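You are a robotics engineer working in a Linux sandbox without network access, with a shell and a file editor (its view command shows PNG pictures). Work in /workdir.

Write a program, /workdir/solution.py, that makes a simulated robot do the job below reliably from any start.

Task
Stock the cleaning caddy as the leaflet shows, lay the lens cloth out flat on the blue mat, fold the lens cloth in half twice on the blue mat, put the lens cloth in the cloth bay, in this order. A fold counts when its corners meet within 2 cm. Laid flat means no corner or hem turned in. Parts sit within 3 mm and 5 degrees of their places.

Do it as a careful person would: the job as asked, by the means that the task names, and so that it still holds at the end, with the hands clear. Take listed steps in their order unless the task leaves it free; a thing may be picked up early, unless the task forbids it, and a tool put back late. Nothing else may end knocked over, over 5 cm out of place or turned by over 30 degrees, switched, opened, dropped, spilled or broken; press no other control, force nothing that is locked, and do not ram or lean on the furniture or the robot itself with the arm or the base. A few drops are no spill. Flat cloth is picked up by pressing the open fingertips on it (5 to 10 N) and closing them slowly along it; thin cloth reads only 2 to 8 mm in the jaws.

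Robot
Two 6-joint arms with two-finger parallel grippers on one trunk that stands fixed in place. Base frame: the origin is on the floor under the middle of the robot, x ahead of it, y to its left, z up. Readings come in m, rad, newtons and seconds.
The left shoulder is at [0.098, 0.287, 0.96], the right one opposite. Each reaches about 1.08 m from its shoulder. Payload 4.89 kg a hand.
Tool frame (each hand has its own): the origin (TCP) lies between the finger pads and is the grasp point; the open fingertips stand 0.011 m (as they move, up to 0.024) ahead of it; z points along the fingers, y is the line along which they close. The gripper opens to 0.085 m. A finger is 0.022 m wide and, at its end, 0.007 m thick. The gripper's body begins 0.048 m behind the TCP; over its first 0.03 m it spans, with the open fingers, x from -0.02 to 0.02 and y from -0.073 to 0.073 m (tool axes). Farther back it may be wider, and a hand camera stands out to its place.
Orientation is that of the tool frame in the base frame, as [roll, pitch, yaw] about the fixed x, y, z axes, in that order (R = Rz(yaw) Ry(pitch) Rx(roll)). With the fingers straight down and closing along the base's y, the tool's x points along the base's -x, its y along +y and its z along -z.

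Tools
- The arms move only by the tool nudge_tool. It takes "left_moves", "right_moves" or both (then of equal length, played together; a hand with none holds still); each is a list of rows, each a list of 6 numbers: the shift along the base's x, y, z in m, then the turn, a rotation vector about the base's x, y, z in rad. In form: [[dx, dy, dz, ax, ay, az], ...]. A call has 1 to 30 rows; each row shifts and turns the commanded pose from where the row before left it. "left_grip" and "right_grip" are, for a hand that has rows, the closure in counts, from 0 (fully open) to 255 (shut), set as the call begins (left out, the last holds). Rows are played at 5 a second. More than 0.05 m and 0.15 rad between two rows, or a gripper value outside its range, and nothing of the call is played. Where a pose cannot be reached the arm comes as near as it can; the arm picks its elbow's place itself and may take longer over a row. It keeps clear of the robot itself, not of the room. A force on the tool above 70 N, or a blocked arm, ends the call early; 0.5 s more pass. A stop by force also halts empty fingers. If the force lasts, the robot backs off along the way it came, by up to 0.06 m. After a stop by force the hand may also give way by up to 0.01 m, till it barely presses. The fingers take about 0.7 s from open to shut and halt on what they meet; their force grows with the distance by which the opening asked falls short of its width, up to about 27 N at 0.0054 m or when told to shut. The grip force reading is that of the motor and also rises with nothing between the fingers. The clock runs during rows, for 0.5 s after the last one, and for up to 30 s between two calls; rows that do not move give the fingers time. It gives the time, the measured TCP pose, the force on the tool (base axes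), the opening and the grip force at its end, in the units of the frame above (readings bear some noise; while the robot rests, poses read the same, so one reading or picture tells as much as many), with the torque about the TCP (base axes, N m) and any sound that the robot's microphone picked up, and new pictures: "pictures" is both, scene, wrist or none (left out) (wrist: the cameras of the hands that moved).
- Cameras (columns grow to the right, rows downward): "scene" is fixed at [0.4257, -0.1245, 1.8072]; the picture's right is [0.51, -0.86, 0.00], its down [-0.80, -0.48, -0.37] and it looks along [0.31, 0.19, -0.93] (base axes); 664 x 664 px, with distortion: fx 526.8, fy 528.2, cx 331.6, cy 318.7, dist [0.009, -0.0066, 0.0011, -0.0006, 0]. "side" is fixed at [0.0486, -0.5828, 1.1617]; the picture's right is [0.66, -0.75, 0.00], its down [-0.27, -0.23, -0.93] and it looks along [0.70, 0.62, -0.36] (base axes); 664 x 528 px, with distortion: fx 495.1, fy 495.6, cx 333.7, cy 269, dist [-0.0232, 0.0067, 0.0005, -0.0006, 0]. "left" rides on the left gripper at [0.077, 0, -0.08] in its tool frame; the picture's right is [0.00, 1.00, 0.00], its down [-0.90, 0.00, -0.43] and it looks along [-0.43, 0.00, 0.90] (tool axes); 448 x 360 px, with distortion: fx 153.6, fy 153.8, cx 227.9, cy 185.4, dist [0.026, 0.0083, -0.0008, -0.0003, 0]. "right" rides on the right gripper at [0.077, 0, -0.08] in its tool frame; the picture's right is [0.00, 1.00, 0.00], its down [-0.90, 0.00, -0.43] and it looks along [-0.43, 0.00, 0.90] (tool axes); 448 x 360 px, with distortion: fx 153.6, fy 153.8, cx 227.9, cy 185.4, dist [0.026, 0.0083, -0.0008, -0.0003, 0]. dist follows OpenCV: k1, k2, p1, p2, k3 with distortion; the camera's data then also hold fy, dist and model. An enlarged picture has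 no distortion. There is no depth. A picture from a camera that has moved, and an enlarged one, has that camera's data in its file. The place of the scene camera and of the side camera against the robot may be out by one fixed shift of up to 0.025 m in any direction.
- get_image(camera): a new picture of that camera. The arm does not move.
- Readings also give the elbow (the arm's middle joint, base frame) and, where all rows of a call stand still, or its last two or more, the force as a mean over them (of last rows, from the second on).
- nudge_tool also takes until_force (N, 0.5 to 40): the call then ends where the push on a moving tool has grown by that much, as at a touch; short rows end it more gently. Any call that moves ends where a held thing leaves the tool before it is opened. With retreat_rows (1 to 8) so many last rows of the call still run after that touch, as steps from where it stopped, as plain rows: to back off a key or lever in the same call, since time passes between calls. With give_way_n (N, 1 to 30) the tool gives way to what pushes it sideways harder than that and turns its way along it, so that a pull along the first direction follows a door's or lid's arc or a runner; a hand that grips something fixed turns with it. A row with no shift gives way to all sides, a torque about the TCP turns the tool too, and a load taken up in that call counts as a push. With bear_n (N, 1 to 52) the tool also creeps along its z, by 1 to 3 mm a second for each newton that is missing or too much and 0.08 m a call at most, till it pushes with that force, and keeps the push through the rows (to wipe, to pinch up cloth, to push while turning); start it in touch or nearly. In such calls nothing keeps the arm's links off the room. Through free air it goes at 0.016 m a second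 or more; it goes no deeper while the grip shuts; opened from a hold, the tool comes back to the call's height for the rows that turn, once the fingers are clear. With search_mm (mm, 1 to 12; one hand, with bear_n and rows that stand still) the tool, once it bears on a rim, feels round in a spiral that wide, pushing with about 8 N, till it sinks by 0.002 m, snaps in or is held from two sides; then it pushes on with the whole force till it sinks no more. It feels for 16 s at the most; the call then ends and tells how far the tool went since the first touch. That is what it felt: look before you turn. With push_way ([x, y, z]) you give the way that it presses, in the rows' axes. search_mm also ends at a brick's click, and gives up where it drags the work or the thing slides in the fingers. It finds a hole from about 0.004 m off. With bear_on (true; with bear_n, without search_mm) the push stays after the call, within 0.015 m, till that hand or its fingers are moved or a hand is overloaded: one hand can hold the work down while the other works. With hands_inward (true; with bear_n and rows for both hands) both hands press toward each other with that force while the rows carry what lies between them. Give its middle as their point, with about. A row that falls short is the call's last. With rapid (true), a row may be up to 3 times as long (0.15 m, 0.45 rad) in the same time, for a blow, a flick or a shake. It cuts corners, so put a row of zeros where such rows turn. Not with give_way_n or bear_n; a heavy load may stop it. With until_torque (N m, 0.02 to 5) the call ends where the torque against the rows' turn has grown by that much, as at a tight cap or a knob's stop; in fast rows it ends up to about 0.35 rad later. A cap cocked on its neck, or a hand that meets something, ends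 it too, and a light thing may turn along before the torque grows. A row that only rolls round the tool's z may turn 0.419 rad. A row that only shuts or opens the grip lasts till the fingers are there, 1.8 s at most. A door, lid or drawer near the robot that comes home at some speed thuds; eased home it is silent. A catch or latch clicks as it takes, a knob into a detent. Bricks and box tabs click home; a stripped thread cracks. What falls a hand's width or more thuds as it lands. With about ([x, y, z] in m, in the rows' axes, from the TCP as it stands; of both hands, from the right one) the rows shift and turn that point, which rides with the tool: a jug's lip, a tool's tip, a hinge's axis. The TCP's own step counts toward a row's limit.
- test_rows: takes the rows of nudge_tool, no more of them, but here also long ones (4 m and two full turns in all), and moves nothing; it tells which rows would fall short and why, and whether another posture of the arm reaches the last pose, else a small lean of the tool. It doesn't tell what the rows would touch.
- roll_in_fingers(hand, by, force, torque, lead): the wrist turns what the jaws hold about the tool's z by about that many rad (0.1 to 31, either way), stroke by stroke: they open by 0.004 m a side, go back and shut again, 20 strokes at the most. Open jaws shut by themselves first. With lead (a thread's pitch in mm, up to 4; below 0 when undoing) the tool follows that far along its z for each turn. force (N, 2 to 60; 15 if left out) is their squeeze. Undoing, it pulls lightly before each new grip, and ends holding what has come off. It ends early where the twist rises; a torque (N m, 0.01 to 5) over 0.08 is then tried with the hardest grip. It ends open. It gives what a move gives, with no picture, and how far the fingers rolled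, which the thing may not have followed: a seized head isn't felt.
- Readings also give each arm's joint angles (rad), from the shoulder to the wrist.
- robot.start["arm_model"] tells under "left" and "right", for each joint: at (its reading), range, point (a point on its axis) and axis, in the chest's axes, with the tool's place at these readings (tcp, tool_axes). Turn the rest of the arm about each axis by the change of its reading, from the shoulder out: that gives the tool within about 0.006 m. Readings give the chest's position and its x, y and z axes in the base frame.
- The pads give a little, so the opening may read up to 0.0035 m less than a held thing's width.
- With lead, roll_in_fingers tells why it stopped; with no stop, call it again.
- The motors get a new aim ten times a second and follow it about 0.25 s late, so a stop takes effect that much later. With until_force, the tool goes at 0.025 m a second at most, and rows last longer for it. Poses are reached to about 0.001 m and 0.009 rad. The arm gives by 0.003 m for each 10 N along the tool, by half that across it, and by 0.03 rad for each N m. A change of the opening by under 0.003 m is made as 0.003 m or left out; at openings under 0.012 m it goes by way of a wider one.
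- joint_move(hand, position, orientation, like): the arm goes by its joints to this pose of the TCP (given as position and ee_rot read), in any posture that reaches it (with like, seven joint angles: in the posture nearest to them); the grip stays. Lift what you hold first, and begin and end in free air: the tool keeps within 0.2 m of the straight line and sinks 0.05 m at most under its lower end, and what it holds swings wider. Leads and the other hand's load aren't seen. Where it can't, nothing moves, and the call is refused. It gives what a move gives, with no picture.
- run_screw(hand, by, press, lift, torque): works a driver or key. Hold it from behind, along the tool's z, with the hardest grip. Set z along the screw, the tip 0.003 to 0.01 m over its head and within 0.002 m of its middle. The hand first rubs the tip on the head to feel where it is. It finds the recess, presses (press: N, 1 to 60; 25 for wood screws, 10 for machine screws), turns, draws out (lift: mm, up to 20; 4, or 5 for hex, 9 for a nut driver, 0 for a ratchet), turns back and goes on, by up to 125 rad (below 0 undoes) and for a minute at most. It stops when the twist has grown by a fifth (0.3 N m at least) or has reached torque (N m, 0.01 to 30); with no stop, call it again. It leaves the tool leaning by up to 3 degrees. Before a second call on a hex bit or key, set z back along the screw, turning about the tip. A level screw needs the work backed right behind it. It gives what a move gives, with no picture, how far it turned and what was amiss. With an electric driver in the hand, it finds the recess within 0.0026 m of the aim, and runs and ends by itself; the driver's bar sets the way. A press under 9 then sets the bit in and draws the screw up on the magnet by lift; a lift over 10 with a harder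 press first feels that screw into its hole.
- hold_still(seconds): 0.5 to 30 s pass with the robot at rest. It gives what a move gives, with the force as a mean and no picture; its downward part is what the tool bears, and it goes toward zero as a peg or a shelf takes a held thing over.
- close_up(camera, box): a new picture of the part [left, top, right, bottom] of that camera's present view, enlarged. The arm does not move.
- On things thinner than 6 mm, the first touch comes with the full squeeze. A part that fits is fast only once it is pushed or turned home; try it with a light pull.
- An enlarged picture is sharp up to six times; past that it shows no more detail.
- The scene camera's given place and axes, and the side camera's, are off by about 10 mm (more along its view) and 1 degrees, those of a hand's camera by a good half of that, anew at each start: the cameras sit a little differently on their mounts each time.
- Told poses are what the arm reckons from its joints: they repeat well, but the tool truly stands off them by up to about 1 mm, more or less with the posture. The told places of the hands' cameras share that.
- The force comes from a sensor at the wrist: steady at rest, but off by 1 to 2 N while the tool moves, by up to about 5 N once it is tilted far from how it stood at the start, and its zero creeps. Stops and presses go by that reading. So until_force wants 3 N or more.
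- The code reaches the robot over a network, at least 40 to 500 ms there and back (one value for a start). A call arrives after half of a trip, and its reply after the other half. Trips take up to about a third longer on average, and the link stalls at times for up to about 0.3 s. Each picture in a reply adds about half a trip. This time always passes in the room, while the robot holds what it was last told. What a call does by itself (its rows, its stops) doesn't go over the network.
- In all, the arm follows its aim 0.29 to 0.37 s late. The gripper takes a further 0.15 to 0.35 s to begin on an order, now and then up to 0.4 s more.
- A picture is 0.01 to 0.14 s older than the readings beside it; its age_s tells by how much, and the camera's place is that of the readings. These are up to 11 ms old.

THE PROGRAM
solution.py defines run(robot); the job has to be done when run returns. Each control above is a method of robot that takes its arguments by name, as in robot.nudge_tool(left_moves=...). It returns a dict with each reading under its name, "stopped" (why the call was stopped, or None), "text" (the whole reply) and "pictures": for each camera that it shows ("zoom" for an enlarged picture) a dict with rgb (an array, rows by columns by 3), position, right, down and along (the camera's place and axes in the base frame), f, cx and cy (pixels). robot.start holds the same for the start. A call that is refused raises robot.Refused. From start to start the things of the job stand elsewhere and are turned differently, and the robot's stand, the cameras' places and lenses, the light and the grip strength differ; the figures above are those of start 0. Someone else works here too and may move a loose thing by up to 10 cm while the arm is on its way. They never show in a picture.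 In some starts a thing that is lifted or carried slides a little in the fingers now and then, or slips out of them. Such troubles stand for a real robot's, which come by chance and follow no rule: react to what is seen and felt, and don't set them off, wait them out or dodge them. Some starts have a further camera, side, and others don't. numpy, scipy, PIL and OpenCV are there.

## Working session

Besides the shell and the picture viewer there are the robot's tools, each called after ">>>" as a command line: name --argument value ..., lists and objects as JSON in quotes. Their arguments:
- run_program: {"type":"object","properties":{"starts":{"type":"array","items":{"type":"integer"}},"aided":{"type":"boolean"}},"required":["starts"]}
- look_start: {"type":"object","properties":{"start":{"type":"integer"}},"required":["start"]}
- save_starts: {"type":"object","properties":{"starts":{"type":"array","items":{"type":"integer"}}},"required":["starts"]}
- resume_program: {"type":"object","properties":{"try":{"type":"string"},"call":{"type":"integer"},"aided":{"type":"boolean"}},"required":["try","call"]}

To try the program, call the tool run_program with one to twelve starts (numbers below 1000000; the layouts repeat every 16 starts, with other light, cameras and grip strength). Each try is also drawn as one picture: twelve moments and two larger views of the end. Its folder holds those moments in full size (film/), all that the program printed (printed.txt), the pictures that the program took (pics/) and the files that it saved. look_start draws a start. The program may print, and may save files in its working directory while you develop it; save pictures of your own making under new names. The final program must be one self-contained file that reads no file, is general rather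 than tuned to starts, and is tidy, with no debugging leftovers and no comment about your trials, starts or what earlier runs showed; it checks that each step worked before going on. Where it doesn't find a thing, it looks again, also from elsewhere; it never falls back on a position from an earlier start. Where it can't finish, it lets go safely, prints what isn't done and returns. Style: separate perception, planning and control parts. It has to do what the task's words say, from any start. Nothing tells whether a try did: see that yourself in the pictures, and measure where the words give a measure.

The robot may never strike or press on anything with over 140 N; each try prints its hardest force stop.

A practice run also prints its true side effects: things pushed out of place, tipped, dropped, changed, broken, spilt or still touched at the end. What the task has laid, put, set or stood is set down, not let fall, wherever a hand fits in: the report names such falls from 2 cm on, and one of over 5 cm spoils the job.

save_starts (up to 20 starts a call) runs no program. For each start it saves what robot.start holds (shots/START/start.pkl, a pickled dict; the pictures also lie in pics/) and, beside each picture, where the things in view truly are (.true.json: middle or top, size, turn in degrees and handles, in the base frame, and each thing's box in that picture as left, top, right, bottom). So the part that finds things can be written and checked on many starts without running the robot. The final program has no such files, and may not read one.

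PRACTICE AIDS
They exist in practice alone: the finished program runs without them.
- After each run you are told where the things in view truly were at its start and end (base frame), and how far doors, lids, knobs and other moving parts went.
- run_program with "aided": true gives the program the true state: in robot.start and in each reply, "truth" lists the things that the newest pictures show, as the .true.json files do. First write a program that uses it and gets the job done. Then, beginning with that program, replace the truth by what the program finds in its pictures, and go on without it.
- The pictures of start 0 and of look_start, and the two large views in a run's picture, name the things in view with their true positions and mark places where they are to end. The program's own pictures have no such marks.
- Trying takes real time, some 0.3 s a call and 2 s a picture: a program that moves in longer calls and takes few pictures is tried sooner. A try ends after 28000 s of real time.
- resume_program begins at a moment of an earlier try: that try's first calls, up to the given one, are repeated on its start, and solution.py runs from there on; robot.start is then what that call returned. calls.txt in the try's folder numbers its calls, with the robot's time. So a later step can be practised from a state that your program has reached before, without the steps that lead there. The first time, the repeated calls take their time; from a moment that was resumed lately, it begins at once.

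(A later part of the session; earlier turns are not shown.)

View /workdir/v/a.png

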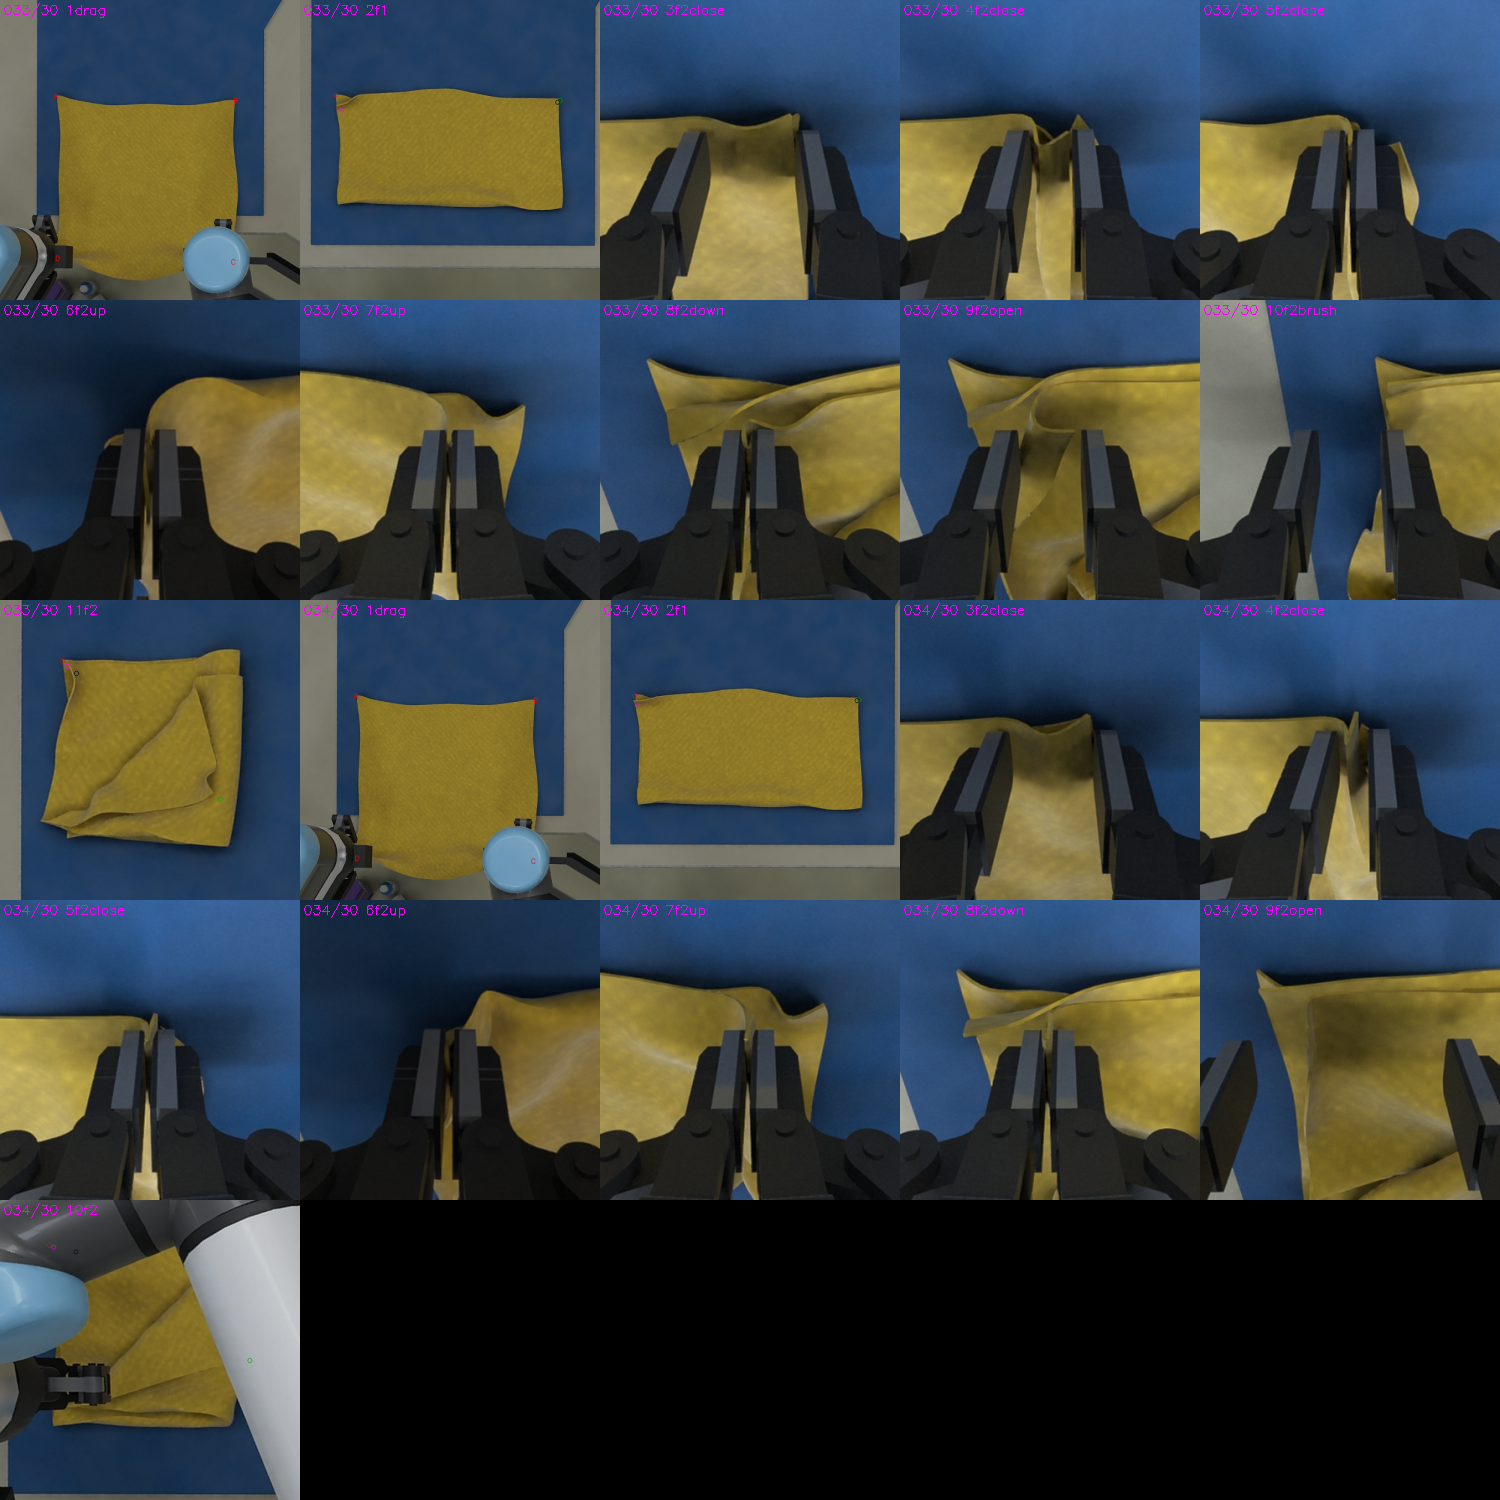

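```bash
cd /workdir; wc -l src/*.py dev/cf.py dev/cb.py dev/dbg.py dev/e27.py; cat dev/cf.py; cat dev/e27.py; cat dev/cb.py; cat dev/dbg.py
```

```text
    15 src/a_head.py
    70 src/b_things.py
    68 src/c_geom.py
   207 src/d_view.py
    61 src/e_mat.py
   249 src/f_parts.py
    68 src/g_caddy.py
   169 src/h_cloth.py
   122 src/m_arm.py
   239 src/n_stock.py
   153 src/o_cloth.py
   105 src/s_control.py
   359 src/t_stock.py
   350 src/u_cloth.py
    55 dev/cf.py
    48 dev/cb.py
    45 dev/dbg.py
     4 dev/e27.py
  2387 total
def resumed(robot):
    robot=Spy(robot); b=Body(robot); bench=Bench(b); b.view('scene'); M=TRUTH['blue mat']['top']; bench.mat=np.array([M[0],M[1],0,M[2]])
    for v in pickle.load(open('/workdir/runs/031_start30/views.pkl','rb'))['views']: b.mounts[v['camera']][:]=v['mount']
    log('time',time.strftime('%X'))
    q=open('/workdir/queue.txt').read().split('\n'); open('/workdir/queue.txt','w').write('\n'.join(q[1:])); return b,bench,eval('dict(%s)'%q[0])
def flat3(p): return p*[1,1,0]
def take_hem(b,bench,K,way,o,tag):
    """K: left and right corner"""
    e=unit(flat3(K[0]-K[1])); n=np.cross(e,UP); n*=np.sign(n@way); w=o['w']
    s=Span.between(*(at(k+sg*e*a+n*(o['inner']-w/2),level(bench)) for k,sg,a in zip(K,(-1,1),o['aside'])))
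    if abs(way[1])>0.5: s=replace(s,angle=s.angle%(2*np.pi))
    P={h:on_fingertips(p) for h,p in replace(s,tilt=-o['dip']*np.sign(s.ahead@way)).poses(True).items()}; log('span',s.middle,s.angle,s.width,workable(P),[p.lean[:2] for p in P.values()])
    log(come_over(b,P,w)); b.move({h:[p.raised(0.003-tip_setback(w))] for h,p in P.items()},step=0.02)
    b.stay(HANDS,4,bear_n=o['F'],push_way=DOWN)
    if o['comp']:
        for k in range(o['steps']):
            b.shift(dict.fromkeys(HANDS,n*o['comp']*w/2/o['steps']),2,dict.fromkeys(HANDS,w*(1-(k+1)/o['steps'])),bear_n=o['F'],push_way=DOWN)
            if o.get('pics')==2: wpic(b,'right',tag+'close'); cl('close'); log('      ',b.tip('right'),b.opening('right'),b.force('right'))
    else: b.stay(HANDS,2,dict.fromkeys(HANDS,0.0),bear_n=o['F'],push_way=DOWN)
    log('pinch',[b.opening(h) for h in HANDS]); b.view('left'); cl('pinched')
    s2=span_now(b); s2=replace(s2,angle=s.angle+wrap(s2.angle-s.angle),twists=s.twists)
    log(follow(b,[s2,s2.shifted(UP*0.03)],0.02),[b.opening(h) for h in HANDS])
    if o.get('pics'):
        for h in HANDS: wpic(b,h,tag+'up')
    return s2.shifted(UP*0.03)
def carry_over(b,bench,s,Q,way,o,tag):
    e=unit(flat3(Q[0]-Q[1])); n=np.cross(e,UP); n*=np.sign(n@way)
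    end=Span.between(*(at(q+sg*e*a-n*r,level(bench)) for q,sg,a,r in zip(Q,(-1,1),o['aside'],o['reach'])))
    end=replace(end,angle=s.angle+wrap(end.angle-s.angle),twists=s.twists,tilt=o['tilt']*np.sign(s.ahead@way)); log('widths %.3f %.3f'%(s.width,end.width))
    stops=[s]+[replace(x:=s.toward(end,k),middle=at(x.middle,level(bench)+z)) for k,z in ((0.3,o['top']*0.85),(0.5,o['top']),(0.7,o['top']*0.85),(0.93,o['h']+0.02))]
    log(follow(b,stops,0.025)); log(b.move({h:[on_fingertips(p).raised(o['h'])] for h,p in end.poses().items()},step=0.01,rest=1),[b.opening(h) for h in HANDS])
    b.view('left'); cl('held'); log('   tips',[b.tip(h) for h in HANDS],[b.pose(h).lean[:2] for h in HANDS])
    if o.get('pics'): wpic(b,'right',tag+'down')
    b.stay(HANDS,3,dict.fromkeys(HANDS,o['rel']))
    if o.get('pics'): wpic(b,'right',tag+'open')
    if o['brush']:
        b.shift(dict.fromkeys(HANDS,way*o['brush']),8)
        if o.get('pics'): wpic(b,'right',tag+'brush')
    P={h:b.pose(h) for h in HANDS}; b.move({h:[p.shifted(way*o['away']+UP*0.03),tips_at(h,p.tip+UP*0.09,p.yaw,p.lean*0.5)] for h,p in P.items()},step=0.02)
def snap(b,bench,tag):
    b.park(); c=find_cloth(b.view('scene'),level(bench)); v=b.view('scene',c.middle,0.27); c=find_cloth(v,level(bench)); T=own(); NS[0]+=1; cl(tag)
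    M=c.middle; r=0.2 if c.size[1]>0.2 else 0.12; im=topview(v,M,r).copy()
    for j,k in enumerate(T): cv2.circle(im,(int((M[1]+r-k[1])*250/r),int((M[0]+r-k[0])*250/r)),4,((255,0,0),(0,160,0),(0,0,0),(255,0,255))[j],1)
    cv2.imwrite('t%d%s.png'%(NS[0],tag),im[:,:,::-1]); return c
def F1(b,bench,o):
    T=own(); s=take_hem(b,bench,T[[3,2]],AHEAD,o,'f1'); s2=s.shifted(-AHEAD*o['drag']); log(follow(b,[s,s2],0.02)); peek(b,'drag',bench.point(-0.08,0))
    carry_over(b,bench,s2,own()[[0,1]],AHEAD,o,'f1'); return snap(b,bench,'f1')
def crease_end(c,sg):
    side=c.side(-AHEAD); along,inward=side_axes(side); k=max((side[0],side[-1]),key=lambda p:sg*p[1]); e=along*np.sign(along[1])*sg
    return c.edge(c.edge(k+inward*0.02-e*0.03,e)-e*0.012,-inward)+e*0.012
def F2(b,bench,c,o):
    T=own(); K=(T[1]+T[2])/2; K[1]=min(T[1][1],T[2][1]); s=take_hem(b,bench,[crease_end(c,-1),K],LEFT,o,'f2'); b.view('scene'); cl('before'); T2=own()
    carry_over(b,bench,s,[crease_end(c,1)+flat3(T2[0]-T[0]),(T2[0]+T2[3])/2],LEFT,o,'f2'); return snap(b,bench,'f2')
O1=dict(w=0.045,inner=0.034,aside=(0.012,0.012),F=7,comp=0.0,drag=0.11,reach=(0.03,0.03),tilt=0.0,top=0.10,h=0.01,rel=0.06,away=0.015,steps=3,dip=0.0,brush=0)
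O2=dict(O1,aside=(0.014,0.014),h=0.014,top=0.11)
def run(robot):
    b,bench,v=resumed(robot); log(v); cl('r1')
    c=F1(b,bench,dict(O1,**v.get('a',{})))
    F2(b,bench,c,dict(O2,pics=2,**v.get('b',{}))); log('time',time.strftime('%X'))
def level(bench): return bench.mat[3]+CLOTH_THICKNESS
NS=[0]
def look(b,bench,tag,z=None,M=None):
    b.park(); z=z or level(bench)
    c=find_cloth(b.view('scene'),z); v=b.view('scene',c.middle,0.26); c=find_cloth(v,z); cl(tag)
    K=c.outline[c.corners]; T=own()
    log('   spread %.3f'%c.spread,'chords',np.array([norm(s[0]-s[-1]) for s in c.sides]),'rect',np.round(cv2.minAreaRect(c.outline[:,:2].astype(np.float32))[1],3),'folds',len(c.folds),'gaps',np.round([norm(T[i]-T[j])*1000 for i,j in ((0,3),(1,2),(0,1),(2,3),(0,2),(1,3))]),'err',np.array([norm((T-k)[:,:2]).min() for k in K])*1000)
    M=bench.point(0,0) if M is None else M; im=topview(v,M,0.25).copy()
    for k in T: cv2.circle(im,(int((M[1]+.25-k[1])*1000),int((M[0]+.25-k[0])*1000)),4,(255,0,0),1)
    NS[0]+=1; cv2.imwrite('t%d%s.png'%(NS[0],tag),im[:,:,::-1]); return c
def rise(b,d=np.zeros(3)): b.move({h:[b.pose(h).shifted(d*0.01+UP*0.03),tips_at(h,b.tip(h)+UP*0.09,b.pose(h).yaw,b.pose(h).lean)] for h in HANDS},step=0.02)
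def spots(c,side,inside,aside):
    out=[]
    for k,e in ((side[0],unit(side[-1]-side[0])),(side[-1],unit(side[0]-side[-1]))):
        n=np.cross(UP,unit(side[-1]-side[0]))
        p=c.edge(k+e*0.03+n*max(inside,0.02),-e)+e*aside
        out.append(c.edge(p,-n)+n*inside)
    return out
def side_toward(c,d): return max(c.sides,key=lambda s:s.mean(0)@d)
def wpic(b,h,tag,r=0.05):
    NS[0]+=1; save('w%d%s'%(NS[0],tag),b.view(h,b.tip(h),r))
def peek(b,tag,P,rad=0.25,z=0.745):
    v=b.view('scene',at(P,z),rad*1.1); cl(tag); im=topview(v,P,rad,z).copy()
    for j,k in enumerate(own()): cv2.putText(im,'ABCD'[j],(int((P[1]+rad-k[1])*250/rad)-4,int((P[0]+rad-k[0])*250/rad)+4),0,0.4,(255,0,0),1)
    NS[0]+=1; cv2.imwrite('t%d%s.png'%(NS[0],tag),im[:,:,::-1]); return v
def setup(robot,clear=True,caddy=False):
    robot=Spy(robot); b=Body(robot); bench=Bench(b); M=TRUTH['blue mat']['top']; bench.mat=np.array([M[0],M[1],0,M[2]])
    b.move({'right':[parked('right')],'left':[Pose(np.array([0.55,0.45,1.0]),0.0)]},step=0.14,rapid=True); b.view('scene')
    if clear:
        ps=[TRUTH[k.name] for k in KINDS if k.name in TRUTH and TRUTH[k.name]['centre'][1]<own()[0][1]+0.07]
        for t in sorted(ps,key=lambda t:t['centre'][0]):
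            P=np.array(t['centre']); P[2]-=0.024*('blower' in t['name']); y=wrap(np.radians(t['yaw'])+np.pi/2,np.pi/2) if 'tissue' in t['name'] else 0.0
            p=tips_at('left',at(P,P[2]+0.003),y); b.move({'left':[p.raised(0.12),p.raised(0.1),p]},{'left':0.065},step=0.12,spin=0.4,rapid=True); b.jaws({'left':0})
            b.move({'left':[p.raised(0.13),Pose(np.array([0.48,P[1]+0.05,0.93]),y)]},step=0.14,rapid=True); b.jaws({'left':0.065})
    return b,bench,int(os.getcwd().split('start')[-1])
PAR={}
def cors(cs,views):
    T=own(); log('[%d %.0f] corners'%(CLOCK[1],CLOCK[0]))
    for c in cs:
        j=norm(T-c.point).argmin(); log('    ',c.point,'in %.0f ang %.0f notch %.2f side %d'%(np.degrees(c.inward),np.degrees(c.angle),c.notch,c.side),c.unfolded[:2],'ABCD'[j],np.round((c.point-T[j])*1000,1) if norm(c.point-T[j])<0.02 else '')

def shot(bench,c):
    v=VIEWS[-1][2]; T=own(); NS[0]+=1
    tag='r1' if c.spread>0.7 else 'f1' if c.folded(1) else ('f2' if bench.caddy is None or caddy_gap(bench.caddy.pose,c.middle[None])>0 else 're') if c.folded(2) else 'x'
    cl(tag); log('   spread %.3f'%c.spread,'chords',np.array([norm(s[0]-s[-1]) for s in c.sides]),'size',c.size,'folds',len(c.folds),'gaps',np.round([norm(T[i]-T[j])*1000 for i,j in ((0,3),(1,2),(0,1),(2,3),(0,2),(1,3))]),'bulge %.3f %.3f'%(c.bulge(-AHEAD),c.bulge(AHEAD)))
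    M=c.middle; r=0.24 if c.size[1]>0.2 else 0.13; im=topview(v,M,r).copy()
    for j,k in enumerate(T): cv2.circle(im,(int((M[1]+r-k[1])*250/r),int((M[0]+r-k[0])*250/r)),4,((255,0,0),(0,160,0),(0,0,0),(255,0,255))[j],1)
    cv2.imwrite('t%d%s.png'%(NS[0],tag),im[:,:,::-1])

import builtins, os, pickle, time
np.set_printoptions(precision=4, suppress=True, linewidth=170)
_log=open('log.txt','w')
def log(*a): builtins.print(*a,file=_log,flush=True)
def variant(): return int(os.getcwd().split('start')[-1].split('_')[0])//16
TRUTH={}; CLOCK=[0,0]
class Spy:
    def __init__(s,r): s._r=r; s.start=r.start; s.Refused=r.Refused; s._n(r.start)
    limit=staticmethod(lambda x:0)
    def _n(s,x):
        for t in x.get('truth') or []: TRUTH[t['name']]=t
        if 'clock' in x: CLOCK[0]=x['clock']
        if x.get('stopped') and 'as much as was asked' not in x['stopped']: log('   [%d %.0f] stopped:'%(CLOCK[1],CLOCK[0]),x['stopped'][:100])
        s.limit(x)
        s.text=x.get('text','')
        if 'short' in s.text and not x.get('stopped'): log('   [%d] text:'%CLOCK[1],s.text[:400].replace('\n',' '))
        return x
    def __getattr__(s,n):
        f=getattr(s._r,n)
        def g(**k): CLOCK[1]+=1; return s._n(f(**k))
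        return g
def own(): return np.array(TRUTH['lens cloth']['own_corners'])
def cl(tag=''):
    t=TRUTH['lens cloth']; log('[%d %.0f]'%(CLOCK[1],CLOCK[0]),tag,'cloth',t['own_corners'],t.get('lies_open'),t.get('top_z'))
def save(name,v): cv2.imwrite(name+'.png',v.rgb[:,:,::-1].astype(np.uint8))
def topview(v,P,rad,z=0.744,n=500):
    a=np.linspace(rad,-rad,n); X,Y=np.meshgrid(P[0]+a,P[1]+a,indexing='ij')
    return v.sample(v.pixel(np.stack([X,Y,X*0+z],-1))).astype(np.uint8)
def top(b,name,P,rad=0.25):
    v=b.view('scene',P,rad*1.2); cl(name); cv2.imwrite(name+'.png',topview(v,P,rad)[:,:,::-1])
def wz(b,name,h='left'): save(name,b.view(h,b.tip(h),0.05))
def err(p,tag):
    t=TRUTH[p.kind.name]; log('[%d %.0f]'%(CLOCK[1],CLOCK[0]),tag,p.kind.name,'%.2f'%p.score,np.round((p.foot+p.axes[:,2]*p.kind.height/2-t['centre'])*1000,1),'tilt',t['tilt'])
def cad(b,tag,goal=None):
    t=TRUTH['cleaning caddy']; c=b.caddy
    log('[%d %.0f]'%(CLOCK[1],CLOCK[0]),tag,'caddy %.2f'%c.score,c.pose,'top %.4f'%c.top,'err',np.round((c.pose[:2]-t['centre'][:2])*1000,1),round(np.degrees(c.pose[2])-t['yaw'],1),goal)
VIEWS=[]
_view=Body.view
def _v(self,camera,*a):
    v=_view(self,camera,*a); VIEWS.append((CLOCK[1],camera,v,dict(TRUTH))); return v
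Body.view=_v
def dump(bench=None):
    out=[dict(call=c,camera=k,rgb=v.rgb.astype(np.uint8),position=v.told_place,right=v.told_axes[:,0],down=v.told_axes[:,1],along=v.told_axes[:,2],f=v.focal[0],fy=v.focal[1],cx=v.centre[0]+.5,cy=v.centre[1]+.5,dist=v.dist,mount=v.mount,hand=v.hand and (v.hand.position,v.hand.axes,v.hand.opening),truth=t) for c,k,v,t in VIEWS]
    pickle.dump(dict(views=out,mat=bench and bench.mat),open('views.pkl','wb'))
```

```bash
cd /workdir; cat src/u_cloth.py; cat src/o_cloth.py
```

```text
# ---------------------------------------------------------------- the job: handling the cloth

def look_at_cloth(bench, layers=1):
    """The cloth as the scene camera shows it; if it does not, as a hand's camera does."""
    body, z = bench.body, bench.mat[3] + layers * CLOTH_THICKNESS
    for _ in range(2):
        rough = find_cloth(body.view("scene"), z)
        cloth = rough and find_cloth(body.view("scene", rough.middle, 0.27), z)
        if cloth:
            return cloth
    for hand in HANDS:
        cloth = None if holds(body, hand) else find_cloth(bench.look_down(hand, bench.point(-0.1, 0.3 * SIDE[hand])), z)
        if cloth and bench.on_bench(cloth.middle):
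            return cloth
    raise Trouble("the lens cloth was not found")


def survey_cloth(bench, layers=1):
    bench.body.park()
    cloth = look_at_cloth(bench, layers); shot(bench,cloth)
    return cloth


def sight_corners(bench, hand, point, radius):
    """The cloth's corners round a point, from two looks of a hand's camera."""
    body, views = bench.body, []
    point, height = at(point, bench.height + 0.01), 0.13 + 0.9 * radius
    for side in (1, -1):
        aside = side * SIDE[hand] * 0.25 * height * heading(arm_bearing(hand, point) + np.pi / 2)
        body.move({hand: [lookout(hand, point - aside, height)]}, {hand: 0.04}, rest=1)
        views.append(body.view(hand, point, radius))
    corners=find_corners(views, point[2]); cors(corners,views); return corners


def holds(body, hand):
    return 0.001 < body.opening(hand) < 0.015


def both_hold(body):
    return all(holds(body, hand) for hand in HANDS)


def come_over(body, poses, opening):
    return body.move({hand: [tips_at(hand, pose.tip + UP * 0.09, pose.yaw, pose.lean), pose.raised(0.025)]
                      for hand, pose in poses.items()}, dict.fromkeys(poses, opening), rest=1)


def pinch(body, poses, opening):
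    """Press the open fingertips on the cloth and close them along it."""
    body.move({hand: [pose.raised(0.003 - tip_setback(opening))] for hand, pose in poses.items()},
              dict.fromkeys(poses, opening), step=0.02)
    body.stay(poses, 5, bear_n=7, push_way=DOWN)
    body.stay(poses, 2, dict.fromkeys(poses, 0.0), bear_n=7, push_way=DOWN)
    log('pinch',[body.opening(hand) for hand in poses])
    return all(holds(body, hand) for hand in poses)


def pinch_span(body, cloth, span, opening):
    """Pinch the cloth with both hands, if it still lies where it was seen."""
    poses = {hand: on_fingertips(pose) for hand, pose in span.poses(level=True).items()}
    log('span',span.middle,'%.2f %.3f'%(span.angle,span.width),workable(poses),[p.lean[:2] for p in poses.values()])
    if not workable(poses) or come_over(body, poses, opening) or not cloth.unmoved(body.view("left"), span.tip("left")):
        return False
    if pinch(body, poses, opening):
        return True
    let_go(body, HANDS)
    return False


def take_corner(bench, hand, corner):
    """Close the jaws across a corner, a little lower each time, so that they catch the top layer alone."""
    body = bench.body
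    depth, first, least = PAR['corner'][hand]
    pose = corner_grip(hand, corner, depth)
    if come_over(body, {hand: pose}, 0.04):
        return False
    room = 2 * pose.tip[2] - on_fingertips(pose).tip[2] - bench.floor(corner.point)
    for drop in np.arange(first, min(first + 0.008, room), 0.0012):
        body.move({hand: [pose.raised(-drop)]}, {hand: 0.04}, step=0.015, rest=1)
        body.jaws({hand: 0.02})
        body.jaws({hand: 0.0})
        log('   squeeze',hand,'%.4f'%drop,body.tip(hand),body.opening(hand))
        if body.opening(hand) > least:
            break
        body.jaws({hand: 0.04})
    else:
        body.move({hand: [pose.raised(0.01)]}, {hand: 0.03})
        pinch(body, {hand: corner_grip(hand, corner, 0.024).raised(CLOTH_THICKNESS - room)}, 0.03)
    body.move({hand: [pose.raised(0.02)]}, step=0.015)
    return holds(body, hand)


def span_now(body):
    span = Span.between(*map(body.tip, HANDS))
    return replace(span, twists=np.array([body.pose(hand).yaw - span.angle for hand in HANDS]))


def follow(body, stops, step=0.03):
    """Take the cloth through some spans; tells whether both hands still have it."""
    poses = [span.poses() for span in spans_along(stops, step)]
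    stopped = body.move({hand: [both[hand] for both in poses] for hand in HANDS}, step=1.2 * step)
    if stopped: log('follow',stopped[:60])
    return not stopped and both_hold(body)


def draw_taut(body, span, most):
    """Part the hands till the cloth pulls at them; gives the span a little short of that."""
    count = int(min(30, (most - span.width) / 0.003))
    if count > 0:
        body.shift({hand: span.outward(hand) * 0.0015 * count for hand in HANDS}, count, until_force=4)
    log('taut %.3f'%span_now(body).width,[body.opening(h) for h in HANDS]); cl('hang')
    return replace(span, width=span_now(body).width - 0.006)


def hang(body, span, length, angle):
    """Lift the pinched cloth till it hangs free and taut, with the hands' line turned to an angle; None if that fails."""
    now = span_now(body)
    span = replace(now, width=now.width - 0.003, splay=span.splay)
    top = replace(span.shifted(UP * (length + 0.03)), angle=angle)
    if follow(body, [span, span.shifted(UP * (length + 0.02)), top], 0.025):
        return draw_taut(body, top, span.width + 0.025)
    return None


def lay_down(body, top, end, direction, length, height, drag=0.0):
    """From where the cloth hangs, draw it over the mat to the span's end place."""
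    way = [replace(end.shifted(shift), tilt=share * end.tilt) for shift, share in trail(direction, length, height, drag)]
    if not both_hold(body) or not follow(body, [top, *way[:-1]]):
        return False
    body.move({hand: [on_fingertips(pose)] for hand, pose in way[-1].poses().items()}, step=0.01)
    return True


def let_go(body, hands, away=np.zeros(3), opening=0.035):
    body.stay(hands, 2, dict.fromkeys(hands, opening))
    poses = {hand: body.pose(hand) for hand in hands}
    body.move({hand: [pose.shifted(away * 0.015 + UP * 0.025), tips_at(hand, pose.tip + UP * 0.09, pose.yaw, pose.lean)]
               for hand, pose in poses.items()}, step=0.025)


def trail_out(bench, hand):
    """Let the cloth hang from one hand and draw it out over the mat to the left, still holding it."""
    body, end = bench.body, bench.point(-0.07, 0.25 + 0.05 * SIDE[hand])
    body.park([other for other in HANDS if other != hand])
    now = body.pose(hand)
    yaw = -SIDE[hand] * np.pi / 2
    way = [tips_at(hand, end + shift, yaw, leaning(SIDE[hand] * LEFT, 0.8 * share)) for shift, share in trail(LEFT, 0.41, 0.02)]
    body.move({hand: [tips_at(hand, at(now.tip, way[0].tip[2]), now.yaw), way[0]]}, step=0.035, rest=4)
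    body.move({hand: way[1:]}, step=0.03)


def put_cloth_down(bench):
    """Lay whatever still hangs from the hands on the mat, and let go."""
    body = bench.body
    if both_hold(body):
        span = span_now(body)
        low = replace(span, middle=bench.point(-0.05, 0, 0.025), angle=np.pi / 2)
        follow(body, [span, span.shifted(UP * 0.05), replace(low, middle=at(low.middle, span.middle[2] + 0.05)), low])
    held = [hand for hand in HANDS if holds(body, hand)]
    if len(held) == 1:
        trail_out(bench, *held)
    if held:
        let_go(body, held)


# ---------------------------------------------------------------- the job: laying the cloth flat

def take_first_corner(bench, point, radius, rank):
    """The left hand takes the corner round a point that ranks highest; gives it, or None."""
    rough = max(sight_corners(bench, "left", point, radius), key=rank, default=None)
    close = rough and [corner for corner in sight_corners(bench, "left", rough.point, 0.05) if norm(corner.point - rough.point) < 0.015]
    if not close:
        return None
    corner = replace(rough, point=at(close[0].point, (close[0].point[2] + rough.point[2]) / 2), inward=close[0].inward)
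    return corner if take_corner(bench, "left", corner) else None


def turn_back(body, corner):
    """Draw the flap that the left hand holds back over its fold, which bares the next corner."""
    now = body.pose("left")
    start, way = at(now.tip, corner.point[2]), corner.unfolded
    body.move({"left": [tips_at("left", start + way * share + UP * height, now.yaw, leaning(way, lean))
                        for share, height, lean in ((0.4, 0.06, 0.35), (0.8, 0.04, 0.7), (1.15, 0.012, 0.9))]}, step=0.02)


def take_next_corner(bench, cloth, distance, notch):
    """The right hand takes the corner about that far from the left hand, with at least that notch; gives it, or None."""
    held = bench.body.tip("left")

    def best(corners):
        corners = [corner for corner in corners if abs(norm(corner.point - held) - distance) < 0.035 and corner.notch >= notch]
        return max(corners, key=lambda corner: min(corner.notch, 1) - corner.angle - 10 * abs(norm(corner.point - held) - distance), default=None)

    cors([cloth.corner(index) for index in cloth.tips],None)
    rough = best(map(cloth.corner, cloth.tips))
    corner = rough and (best(sight_corners(bench, "right", rough.point, 0.07)) or best(sight_corners(bench, "right", rough.point, 0.1)))
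    return corner if corner and take_corner(bench, "right", corner) else None


def lay_by_corners(bench, corners):
    """Lift the cloth by the two corners in the hands, untwisting it, and lay it on the mat from the near edge on."""
    body, span = bench.body, span_now(bench.body)
    yaws = np.array([body.pose(hand).yaw + corner_turn(hand, corner) for hand, corner in zip(HANDS, corners)])
    top = Span(bench.point(-0.12, 0, CLOTH + 0.033), np.pi / 2, 0.255, yaws - np.pi / 2)
    if follow(body, [span, replace(span.shifted(UP * 0.08), width=min(span.width, top.width)), top]):
        top = draw_taut(body, top, CLOTH)
        if lay_down(body, top, replace(top, middle=bench.point(0.128, 0, CLOTH_THICKNESS)), AHEAD, 0.29, 0.004):
            let_go(body, HANDS, AHEAD)


def open_heap(bench, cloth):
    """Get two neighbouring corners of a heap into the hands and lay the cloth out by them."""
    body, second = bench.body, None
    first = take_first_corner(bench, cloth.middle, 0.19, lambda corner: min(corner.notch, 1) + 50 * corner.point[2])
    if first and first.turned and norm(first.unfolded) < 0.2 and not PAR.pop('skip',0):
        turn_back(body, first)
        second = holds(body, "left") and take_next_corner(bench, look_at_cloth(bench), 0.22, 0.45)
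    for _ in range(4):
        if second or not holds(body, "left"):
            break
        trail_out(bench, "left")
        cloth = look_at_cloth(bench); shot(bench,cloth)
        tail = max(cloth.outline, key=lambda point: norm(point - body.tip("left")))
        log('tail',tail,norm(tail - body.tip("left")))
        if norm(tail - body.tip("left")) > 0.375:
            first = replace(first, inward=-np.pi / 2, notch=0.0)
            second = take_next_corner(bench, cloth, 0.275, -np.inf)
        else:
            let_go(body, ["left"], LEFT)
            first = take_first_corner(bench, tail, 0.07, lambda corner: -norm(corner.point - tail))
    if second and both_hold(body):
        lay_by_corners(bench, (first, second))


def lay_again(bench, cloth):
    """Take a cloth that lies nearly flat by one hem and lay it anew, from the far edge on."""
    body, span = bench.body, hem_span(cloth)
    top = pinch_span(body, cloth, span, 0.045) and hang(body, span, 0.29, np.pi / 2)
    if top and lay_down(body, top, replace(top, middle=bench.point(-0.125, 0, CLOTH_THICKNESS), tilt=-0.8), -AHEAD, 0.28, 0.004):
        let_go(body, HANDS, -AHEAD, 0.03)


def on_mat(bench, cloth):
    return abs(local(cloth.outline, bench.mat)[:, :2]).max() < MAT / 2 + 0.002


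def lay_flat(bench):
    for _ in range(7):
        cloth = survey_cloth(bench)
        if cloth.flat and on_mat(bench, cloth) and not PAR.pop('again',0):
            return cloth
        (lay_again if cloth.spread > 0.7 else open_heap)(bench, cloth)
        put_cloth_down(bench)
    raise Trouble("the lens cloth does not lie flat")


# ---------------------------------------------------------------- the job: folding the cloth and putting it away

def fold_once(bench, cloth, hems):
    """Lift the cloth by its middle line and lay it down doubled, with the open hems toward the left (1) or the right (-1)."""
    body, span, way = bench.body, first_crease(cloth), -hems * LEFT
    top = pinch_span(body, cloth, span, PAR['w1']) and hang(body, span, 0.13, np.pi - 0.06)
    end = top and replace(top, middle=bench.point(-0.02, -0.05 - 0.09 * hems, CLOTH_THICKNESS), tilt=-hems * PAR['t1'])
    if top and lay_down(body, top, end, way, 0.13, 0.012, PAR['drag1']):
        let_go(body, HANDS, way)


def fold_again(bench, cloth, hems):
    """The same across the first fold; the cloth ends on the mat's left half with its new crease toward the robot."""
    body, span = bench.body, second_crease(cloth, hems)
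    top = pinch_span(body, cloth, span, PAR['w2']) and hang(body, span, 0.13, np.pi / 2)
    end = top and replace(top, middle=bench.point(-0.13, 0.085, CLOTH_THICKNESS), tilt=-PAR['t2'])
    if top and lay_down(body, top, end, -AHEAD, 0.13, 0.014, PAR['drag2']):
        let_go(body, HANDS, -AHEAD)


def fold_twice(bench):
    """Lay the cloth flat and fold it. A fold that did not get going is tried again; after a bad one it is laid flat anew."""
    for _ in range(3):
        cloth = lay_flat(bench)
        hems = 1 if cloth.bulge(-AHEAD) > cloth.bulge(AHEAD) else -1
        for _ in range(5):
            if cloth.flat:
                fold_once(bench, cloth, hems)
            elif cloth.folded(1) and on_mat(bench, cloth):
                fold_again(bench, cloth, hems)
            else:
                break
            put_cloth_down(bench)
            cloth = survey_cloth(bench)
        if cloth.folded(2) and on_mat(bench, cloth):
            return
    raise Trouble("the lens cloth is not folded twice")


def scoop_up(bench, cloth):
    """Take both ends of the last crease from the side and lift the folded cloth till it hangs; gives the span, or None."""
    body, opening = bench.body, PAR['w3']
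    span = crease_scoop(cloth, bench.mat[3], opening)
    before = span.shifted(-span.ahead * 0.035).poses()
    if come_over(body, before, opening) or not cloth.unmoved(body.view("left"), span.tip("left")):
        return None
    body.move({hand: [before[hand], pose] for hand, pose in span.poses().items()}, step=0.01, rest=1)
    body.jaws(dict.fromkeys(HANDS, opening / 2))
    body.jaws(dict.fromkeys(HANDS, 0.0))
    log('scooped',[body.opening(h) for h in HANDS])
    if not both_hold(body):
        let_go(body, HANDS, -AHEAD)
        return None
    span = replace(span_now(body), tilt=span.tilt)
    top = replace(span, middle=at(span.middle + span.ahead * 0.11, bench.mat[3] + 0.2), tilt=0.0)
    way = [span, replace(span.shifted(span.ahead * 0.03 + UP * 0.06), tilt=span.tilt / 2), top]
    return top if follow(body, way, 0.025) else None


def lay_in_bay(bench, top):
    """Lower the hanging cloth's hems into the bay at the wells' side and lay it toward the far wall."""
    body, caddy = bench.body, bench.caddy
    way = unit(caddy.point(0, -1) - caddy.point(0, 0))
    floor = caddy.point(0, BAY_MIDDLE, CADDY_HEIGHT - BAY_FLOOR - CLOTH_THICKNESS)
    end = replace(top, middle=floor + way * PAR['end3'], angle=bearing(way) % (2 * np.pi) - np.pi / 2, tilt=-PAR['t3'])
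    over = replace(end, middle=at(floor - way * 0.05, top.middle[2]), tilt=0.0)
    inside = replace(over, middle=at(over.middle, floor[2] + 0.16))
    if follow(body, [top, over, inside], 0.025) and lay_down(body, inside, end, way, 0.13, 0.014):
        log('bay',[body.force(h) for h in HANDS])
        let_go(body, HANDS, opening=0.028)


def in_bay(caddy, cloth):
    beyond = abs(local(cloth.outline, caddy.pose)[:, :2] - [0, BAY_MIDDLE]) - np.array(BAY) / 2
    log('beyond',beyond.max(0))
    return beyond.max() < 0.008


def put_away(bench):
    """Draw the caddy beside the folded cloth, where both hands reach its bay, and lay the cloth in."""
    body = bench.body
    bench.look_for_caddy()
    move_caddy(body, bench, np.array([*bench.point(-0.045, -0.13)[:2], bench.mat[2] - np.pi / 2]), 0.02)
    for _ in range(3):
        cloth = survey_cloth(bench, 3)
        bench.look_for_caddy()
        if in_bay(bench.caddy, cloth):
            return
        top = cloth.folded(2) and caddy_gap(bench.caddy.pose, cloth.outline) > 0 and scoop_up(bench, cloth)
        if top:
            lay_in_bay(bench, top)
        put_cloth_down(bench)
    raise Trouble("the lens cloth is not in its bay")

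# ---------------------------------------------------------------- planning: hands on the cloth

@dataclass
class Span:
    """The line between the two hands' fingertips, and how the hands stand to it."""
    middle: np.ndarray
    angle: float        # of the way from the right hand to the left
    width: float
    twists: np.ndarray = field(default_factory=lambda: np.array([-np.pi, 0.0]))     # the hands' yaws, less the angle
    tilt: float = 0.0   # of both hands, toward `ahead`
    splay: np.ndarray = field(default_factory=lambda: np.zeros(2))      # the least that each hand leans outward

    @classmethod
    def between(cls, left, right):
        return cls((left + right) / 2, np.pi / 2 + wrap(bearing(left - right) - np.pi / 2), norm(left - right))

    @property
    def ahead(self):
        return heading(self.angle - np.pi / 2)

    def outward(self, hand):
        return SIDE[hand] * heading(self.angle)

    def tip(self, hand):
        return self.middle + self.outward(hand) * self.width / 2

    def shifted(self, shift):
        return replace(self, middle=self.middle + shift)

    def toward(self, other, share):
        return Span(*(a + share * (b - a) for a, b in zip(vars(self).values(), vars(other).values())))

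    def poses(self, level=False):
        """Both hands' poses, leant apart as far as keeps the arms clear of each other."""
        for spread in np.arange(0, 0.61, 0.04):
            poses = {hand: unwound(hand, tips_at(hand, self.tip(hand), self.angle + twist,
                                                 leaning(self.outward(hand), max(spread, splay)) + leaning(self.ahead, self.tilt), level))
                     for hand, twist, splay in zip(HANDS, self.twists, self.splay)}
            if arms_apart(poses) > 0.005:
                break
        return poses


def unwound(hand, pose):
    return replace(pose, yaw=pose.yaw - 1.01 * overwound(hand, pose))


def spans_along(stops, step=0.03):
    """Spans at small steps from each stop to the next."""
    return [a.toward(b, share) for a, b in zip(stops, stops[1:])
            for share in np.linspace(0, 1, int(max(norm(b.middle - a.middle) / step, abs(b.angle - a.angle) / 0.12)) + 2)[1:]]


def on_fingertips(pose):
    """The pose raised so far that the fingertips' lower edge, not their middle, is at its place."""
    return pose.raised(abs(pose.axes[2, :2]) @ [FINGER / 2, 0.007])


def workable(poses):
    return all(in_reach(hand, pose) for hand, pose in poses.items()) and arms_apart(poses) > -0.005


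def lookout(hand, point, height):
    """The pose that has the hand's camera about that high over a point, on the far side of the fingers."""
    yaw = arm_bearing(hand, point) - SIDE[hand] * 2.6
    return unwound(hand, tips_at(hand, point + UP * (height - 0.1) + heading(yaw) * 0.077, yaw))


def corner_turn(hand, corner):
    """How far a hand has to turn a corner so that the cloth trails flat behind hands that go away from the robot."""
    short = wrap(bearing([-1, -SIDE[hand]]) - corner.inward)
    if not corner.turned:
        return short
    flap = wrap(corner.inward + corner.side * np.pi / 4 + np.pi)
    return -2 * flap + wrap(short + 2 * flap)


def corner_grip(hand, corner, depth):
    """The pose in which the jaws close across a corner, up to a depth, with room in the wrist's range to turn it after."""
    inward, winding = heading(corner.inward), corner_turn(hand, corner)
    poses = [tips_at(hand, corner.point + inward * 0.012, usable_yaw(hand, corner.point, corner.inward + half), level=True)
             for half in (0, np.pi)]
    pose = min(poses, key=lambda pose: 9 * (not in_reach(hand, pose)) + abs(pose.yaw + SIDE[hand] * 1.2)
               + 9 * abs(overwound(hand, replace(pose, yaw=pose.yaw + winding))))
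    for _ in range(3):
        edge = pose.axes[:, 0] * np.sign(pose.axes[:, 0] @ inward) * FINGER / 2
        pose = tips_at(hand, corner.point + inward * depth - edge + UP * min(edge[2], 0), pose.yaw, level=True)
    return pose


def trail(direction, length, height, drag=0.0):
    """The way that lays down what hangs by that length: shifts from its end, each with the share of the hand's last tilt."""
    return [(UP * up - direction * back, share) for back, up, share in
            ((length + 0.02 + drag, length + 0.03, 0), (length + 0.01 + 0.8 * drag, length, 0), (length, length - 0.03, 0),
             (0.045, 0.037, 1), (0.005, height + 0.01, 1), (0, height, 1))]


def side_axes(side):
    """The directions along a side of the cloth, counter-clockwise, and across it into the cloth."""
    along = unit(side[-len(side) // 6] - side[len(side) // 6])
    return along, np.cross(UP, along)


def hem_span(cloth):
    """Where to take a cloth that lies nearly flat: at both ends of its best hem within reach."""
    spans = []
    for direction in (-AHEAD, LEFT, -LEFT):
        side = cloth.side(direction)
        along, inward = side_axes(side)
        ends = [cloth.edge(end + way * 0.03 + inward * 0.02, -way) + way * 0.014 for end, way in ((side[0], along), (side[-1], -along))]
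        span = Span.between(*(cloth.edge(end, -inward) + inward * 0.008 for end in ends))
        folds = sum((norm(cloth.folds - end) < 0.04).sum() for end in ends)
        spans.append((span.width - 0.0002 * folds - 0.02 * abs(direction[1]) - (not workable(span.poses(level=True))), span))
    return max(spans, key=lambda scored: scored[0])[1]


def first_crease(cloth):
    """Where to pinch the flat cloth for its first fold: just inside the middles of the two side hems."""
    tips = []
    for hand in HANDS:
        side = cloth.side(SIDE[hand] * LEFT)
        near, far = sorted((side[0], side[-1]), key=lambda end: end[0])
        inward = np.cross(UP, unit(side[-1] - side[0]))
        middle = near + unit(far - near) * (max(norm(far - near) / 2, 0.147) + PAR['bias'][hand])
        tips.append(cloth.edge(middle + inward * 0.03, -inward) + inward * 0.016)
    return Span.between(*tips)


def second_crease(cloth, hems):
    """Where to pinch for the second fold, with the open hems toward the left (1) or the right (-1).

    The hand at the hems leans outward and bears on the strip of the lower layer that stands out, so that it takes both layers.
    """
    opened, creased = cloth.side(hems * LEFT), cloth.side(-hems * LEFT)
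    outward = np.cross(unit(0.7 * (opened[-1] - opened[0]) + 0.3 * (creased[0] - creased[-1])), UP)
    middle = (opened[0] + opened[-1]) / 2 + AHEAD * PAR['shift2']
    outward = about_z(hems * PAR['skew2']) @ outward
    hem, crease = cloth.edge(middle, outward), cloth.edge(middle, -outward)
    inset = np.clip(norm(hem - crease) - 0.145, 0.003, 0.009)
    log('   inset %.4f'%inset,'outward',outward)
    tips = hem - outward * (inset + FINGER / 2), crease + outward * PAR['far_in']
    return replace(Span.between(*tips[::hems]), splay=np.array([0.35, PAR['splay_o']])[::hems])


def crease_scoop(cloth, floor, opening):
    """The span in which the hands, leant toward the robot, have both ends of the last crease between their fingers."""
    side, tilt = cloth.side(-AHEAD), PAR['th']
    along, inward = side_axes(side)
    middle = cloth.edge(side.mean(axis=0), -inward) + inward * 0.02
    ends = [cloth.edge(cloth.edge(middle, way) - way * 0.016, -inward) for way in (-along, along)]
    height = floor + (opening / 2 + 0.007) * np.sin(tilt) + 0.0005
    return replace(Span.between(*(at(end + inward * (PAR['ins'] + opening / 2 * np.cos(tilt)), height) for end in ends)), tilt=-tilt)
```

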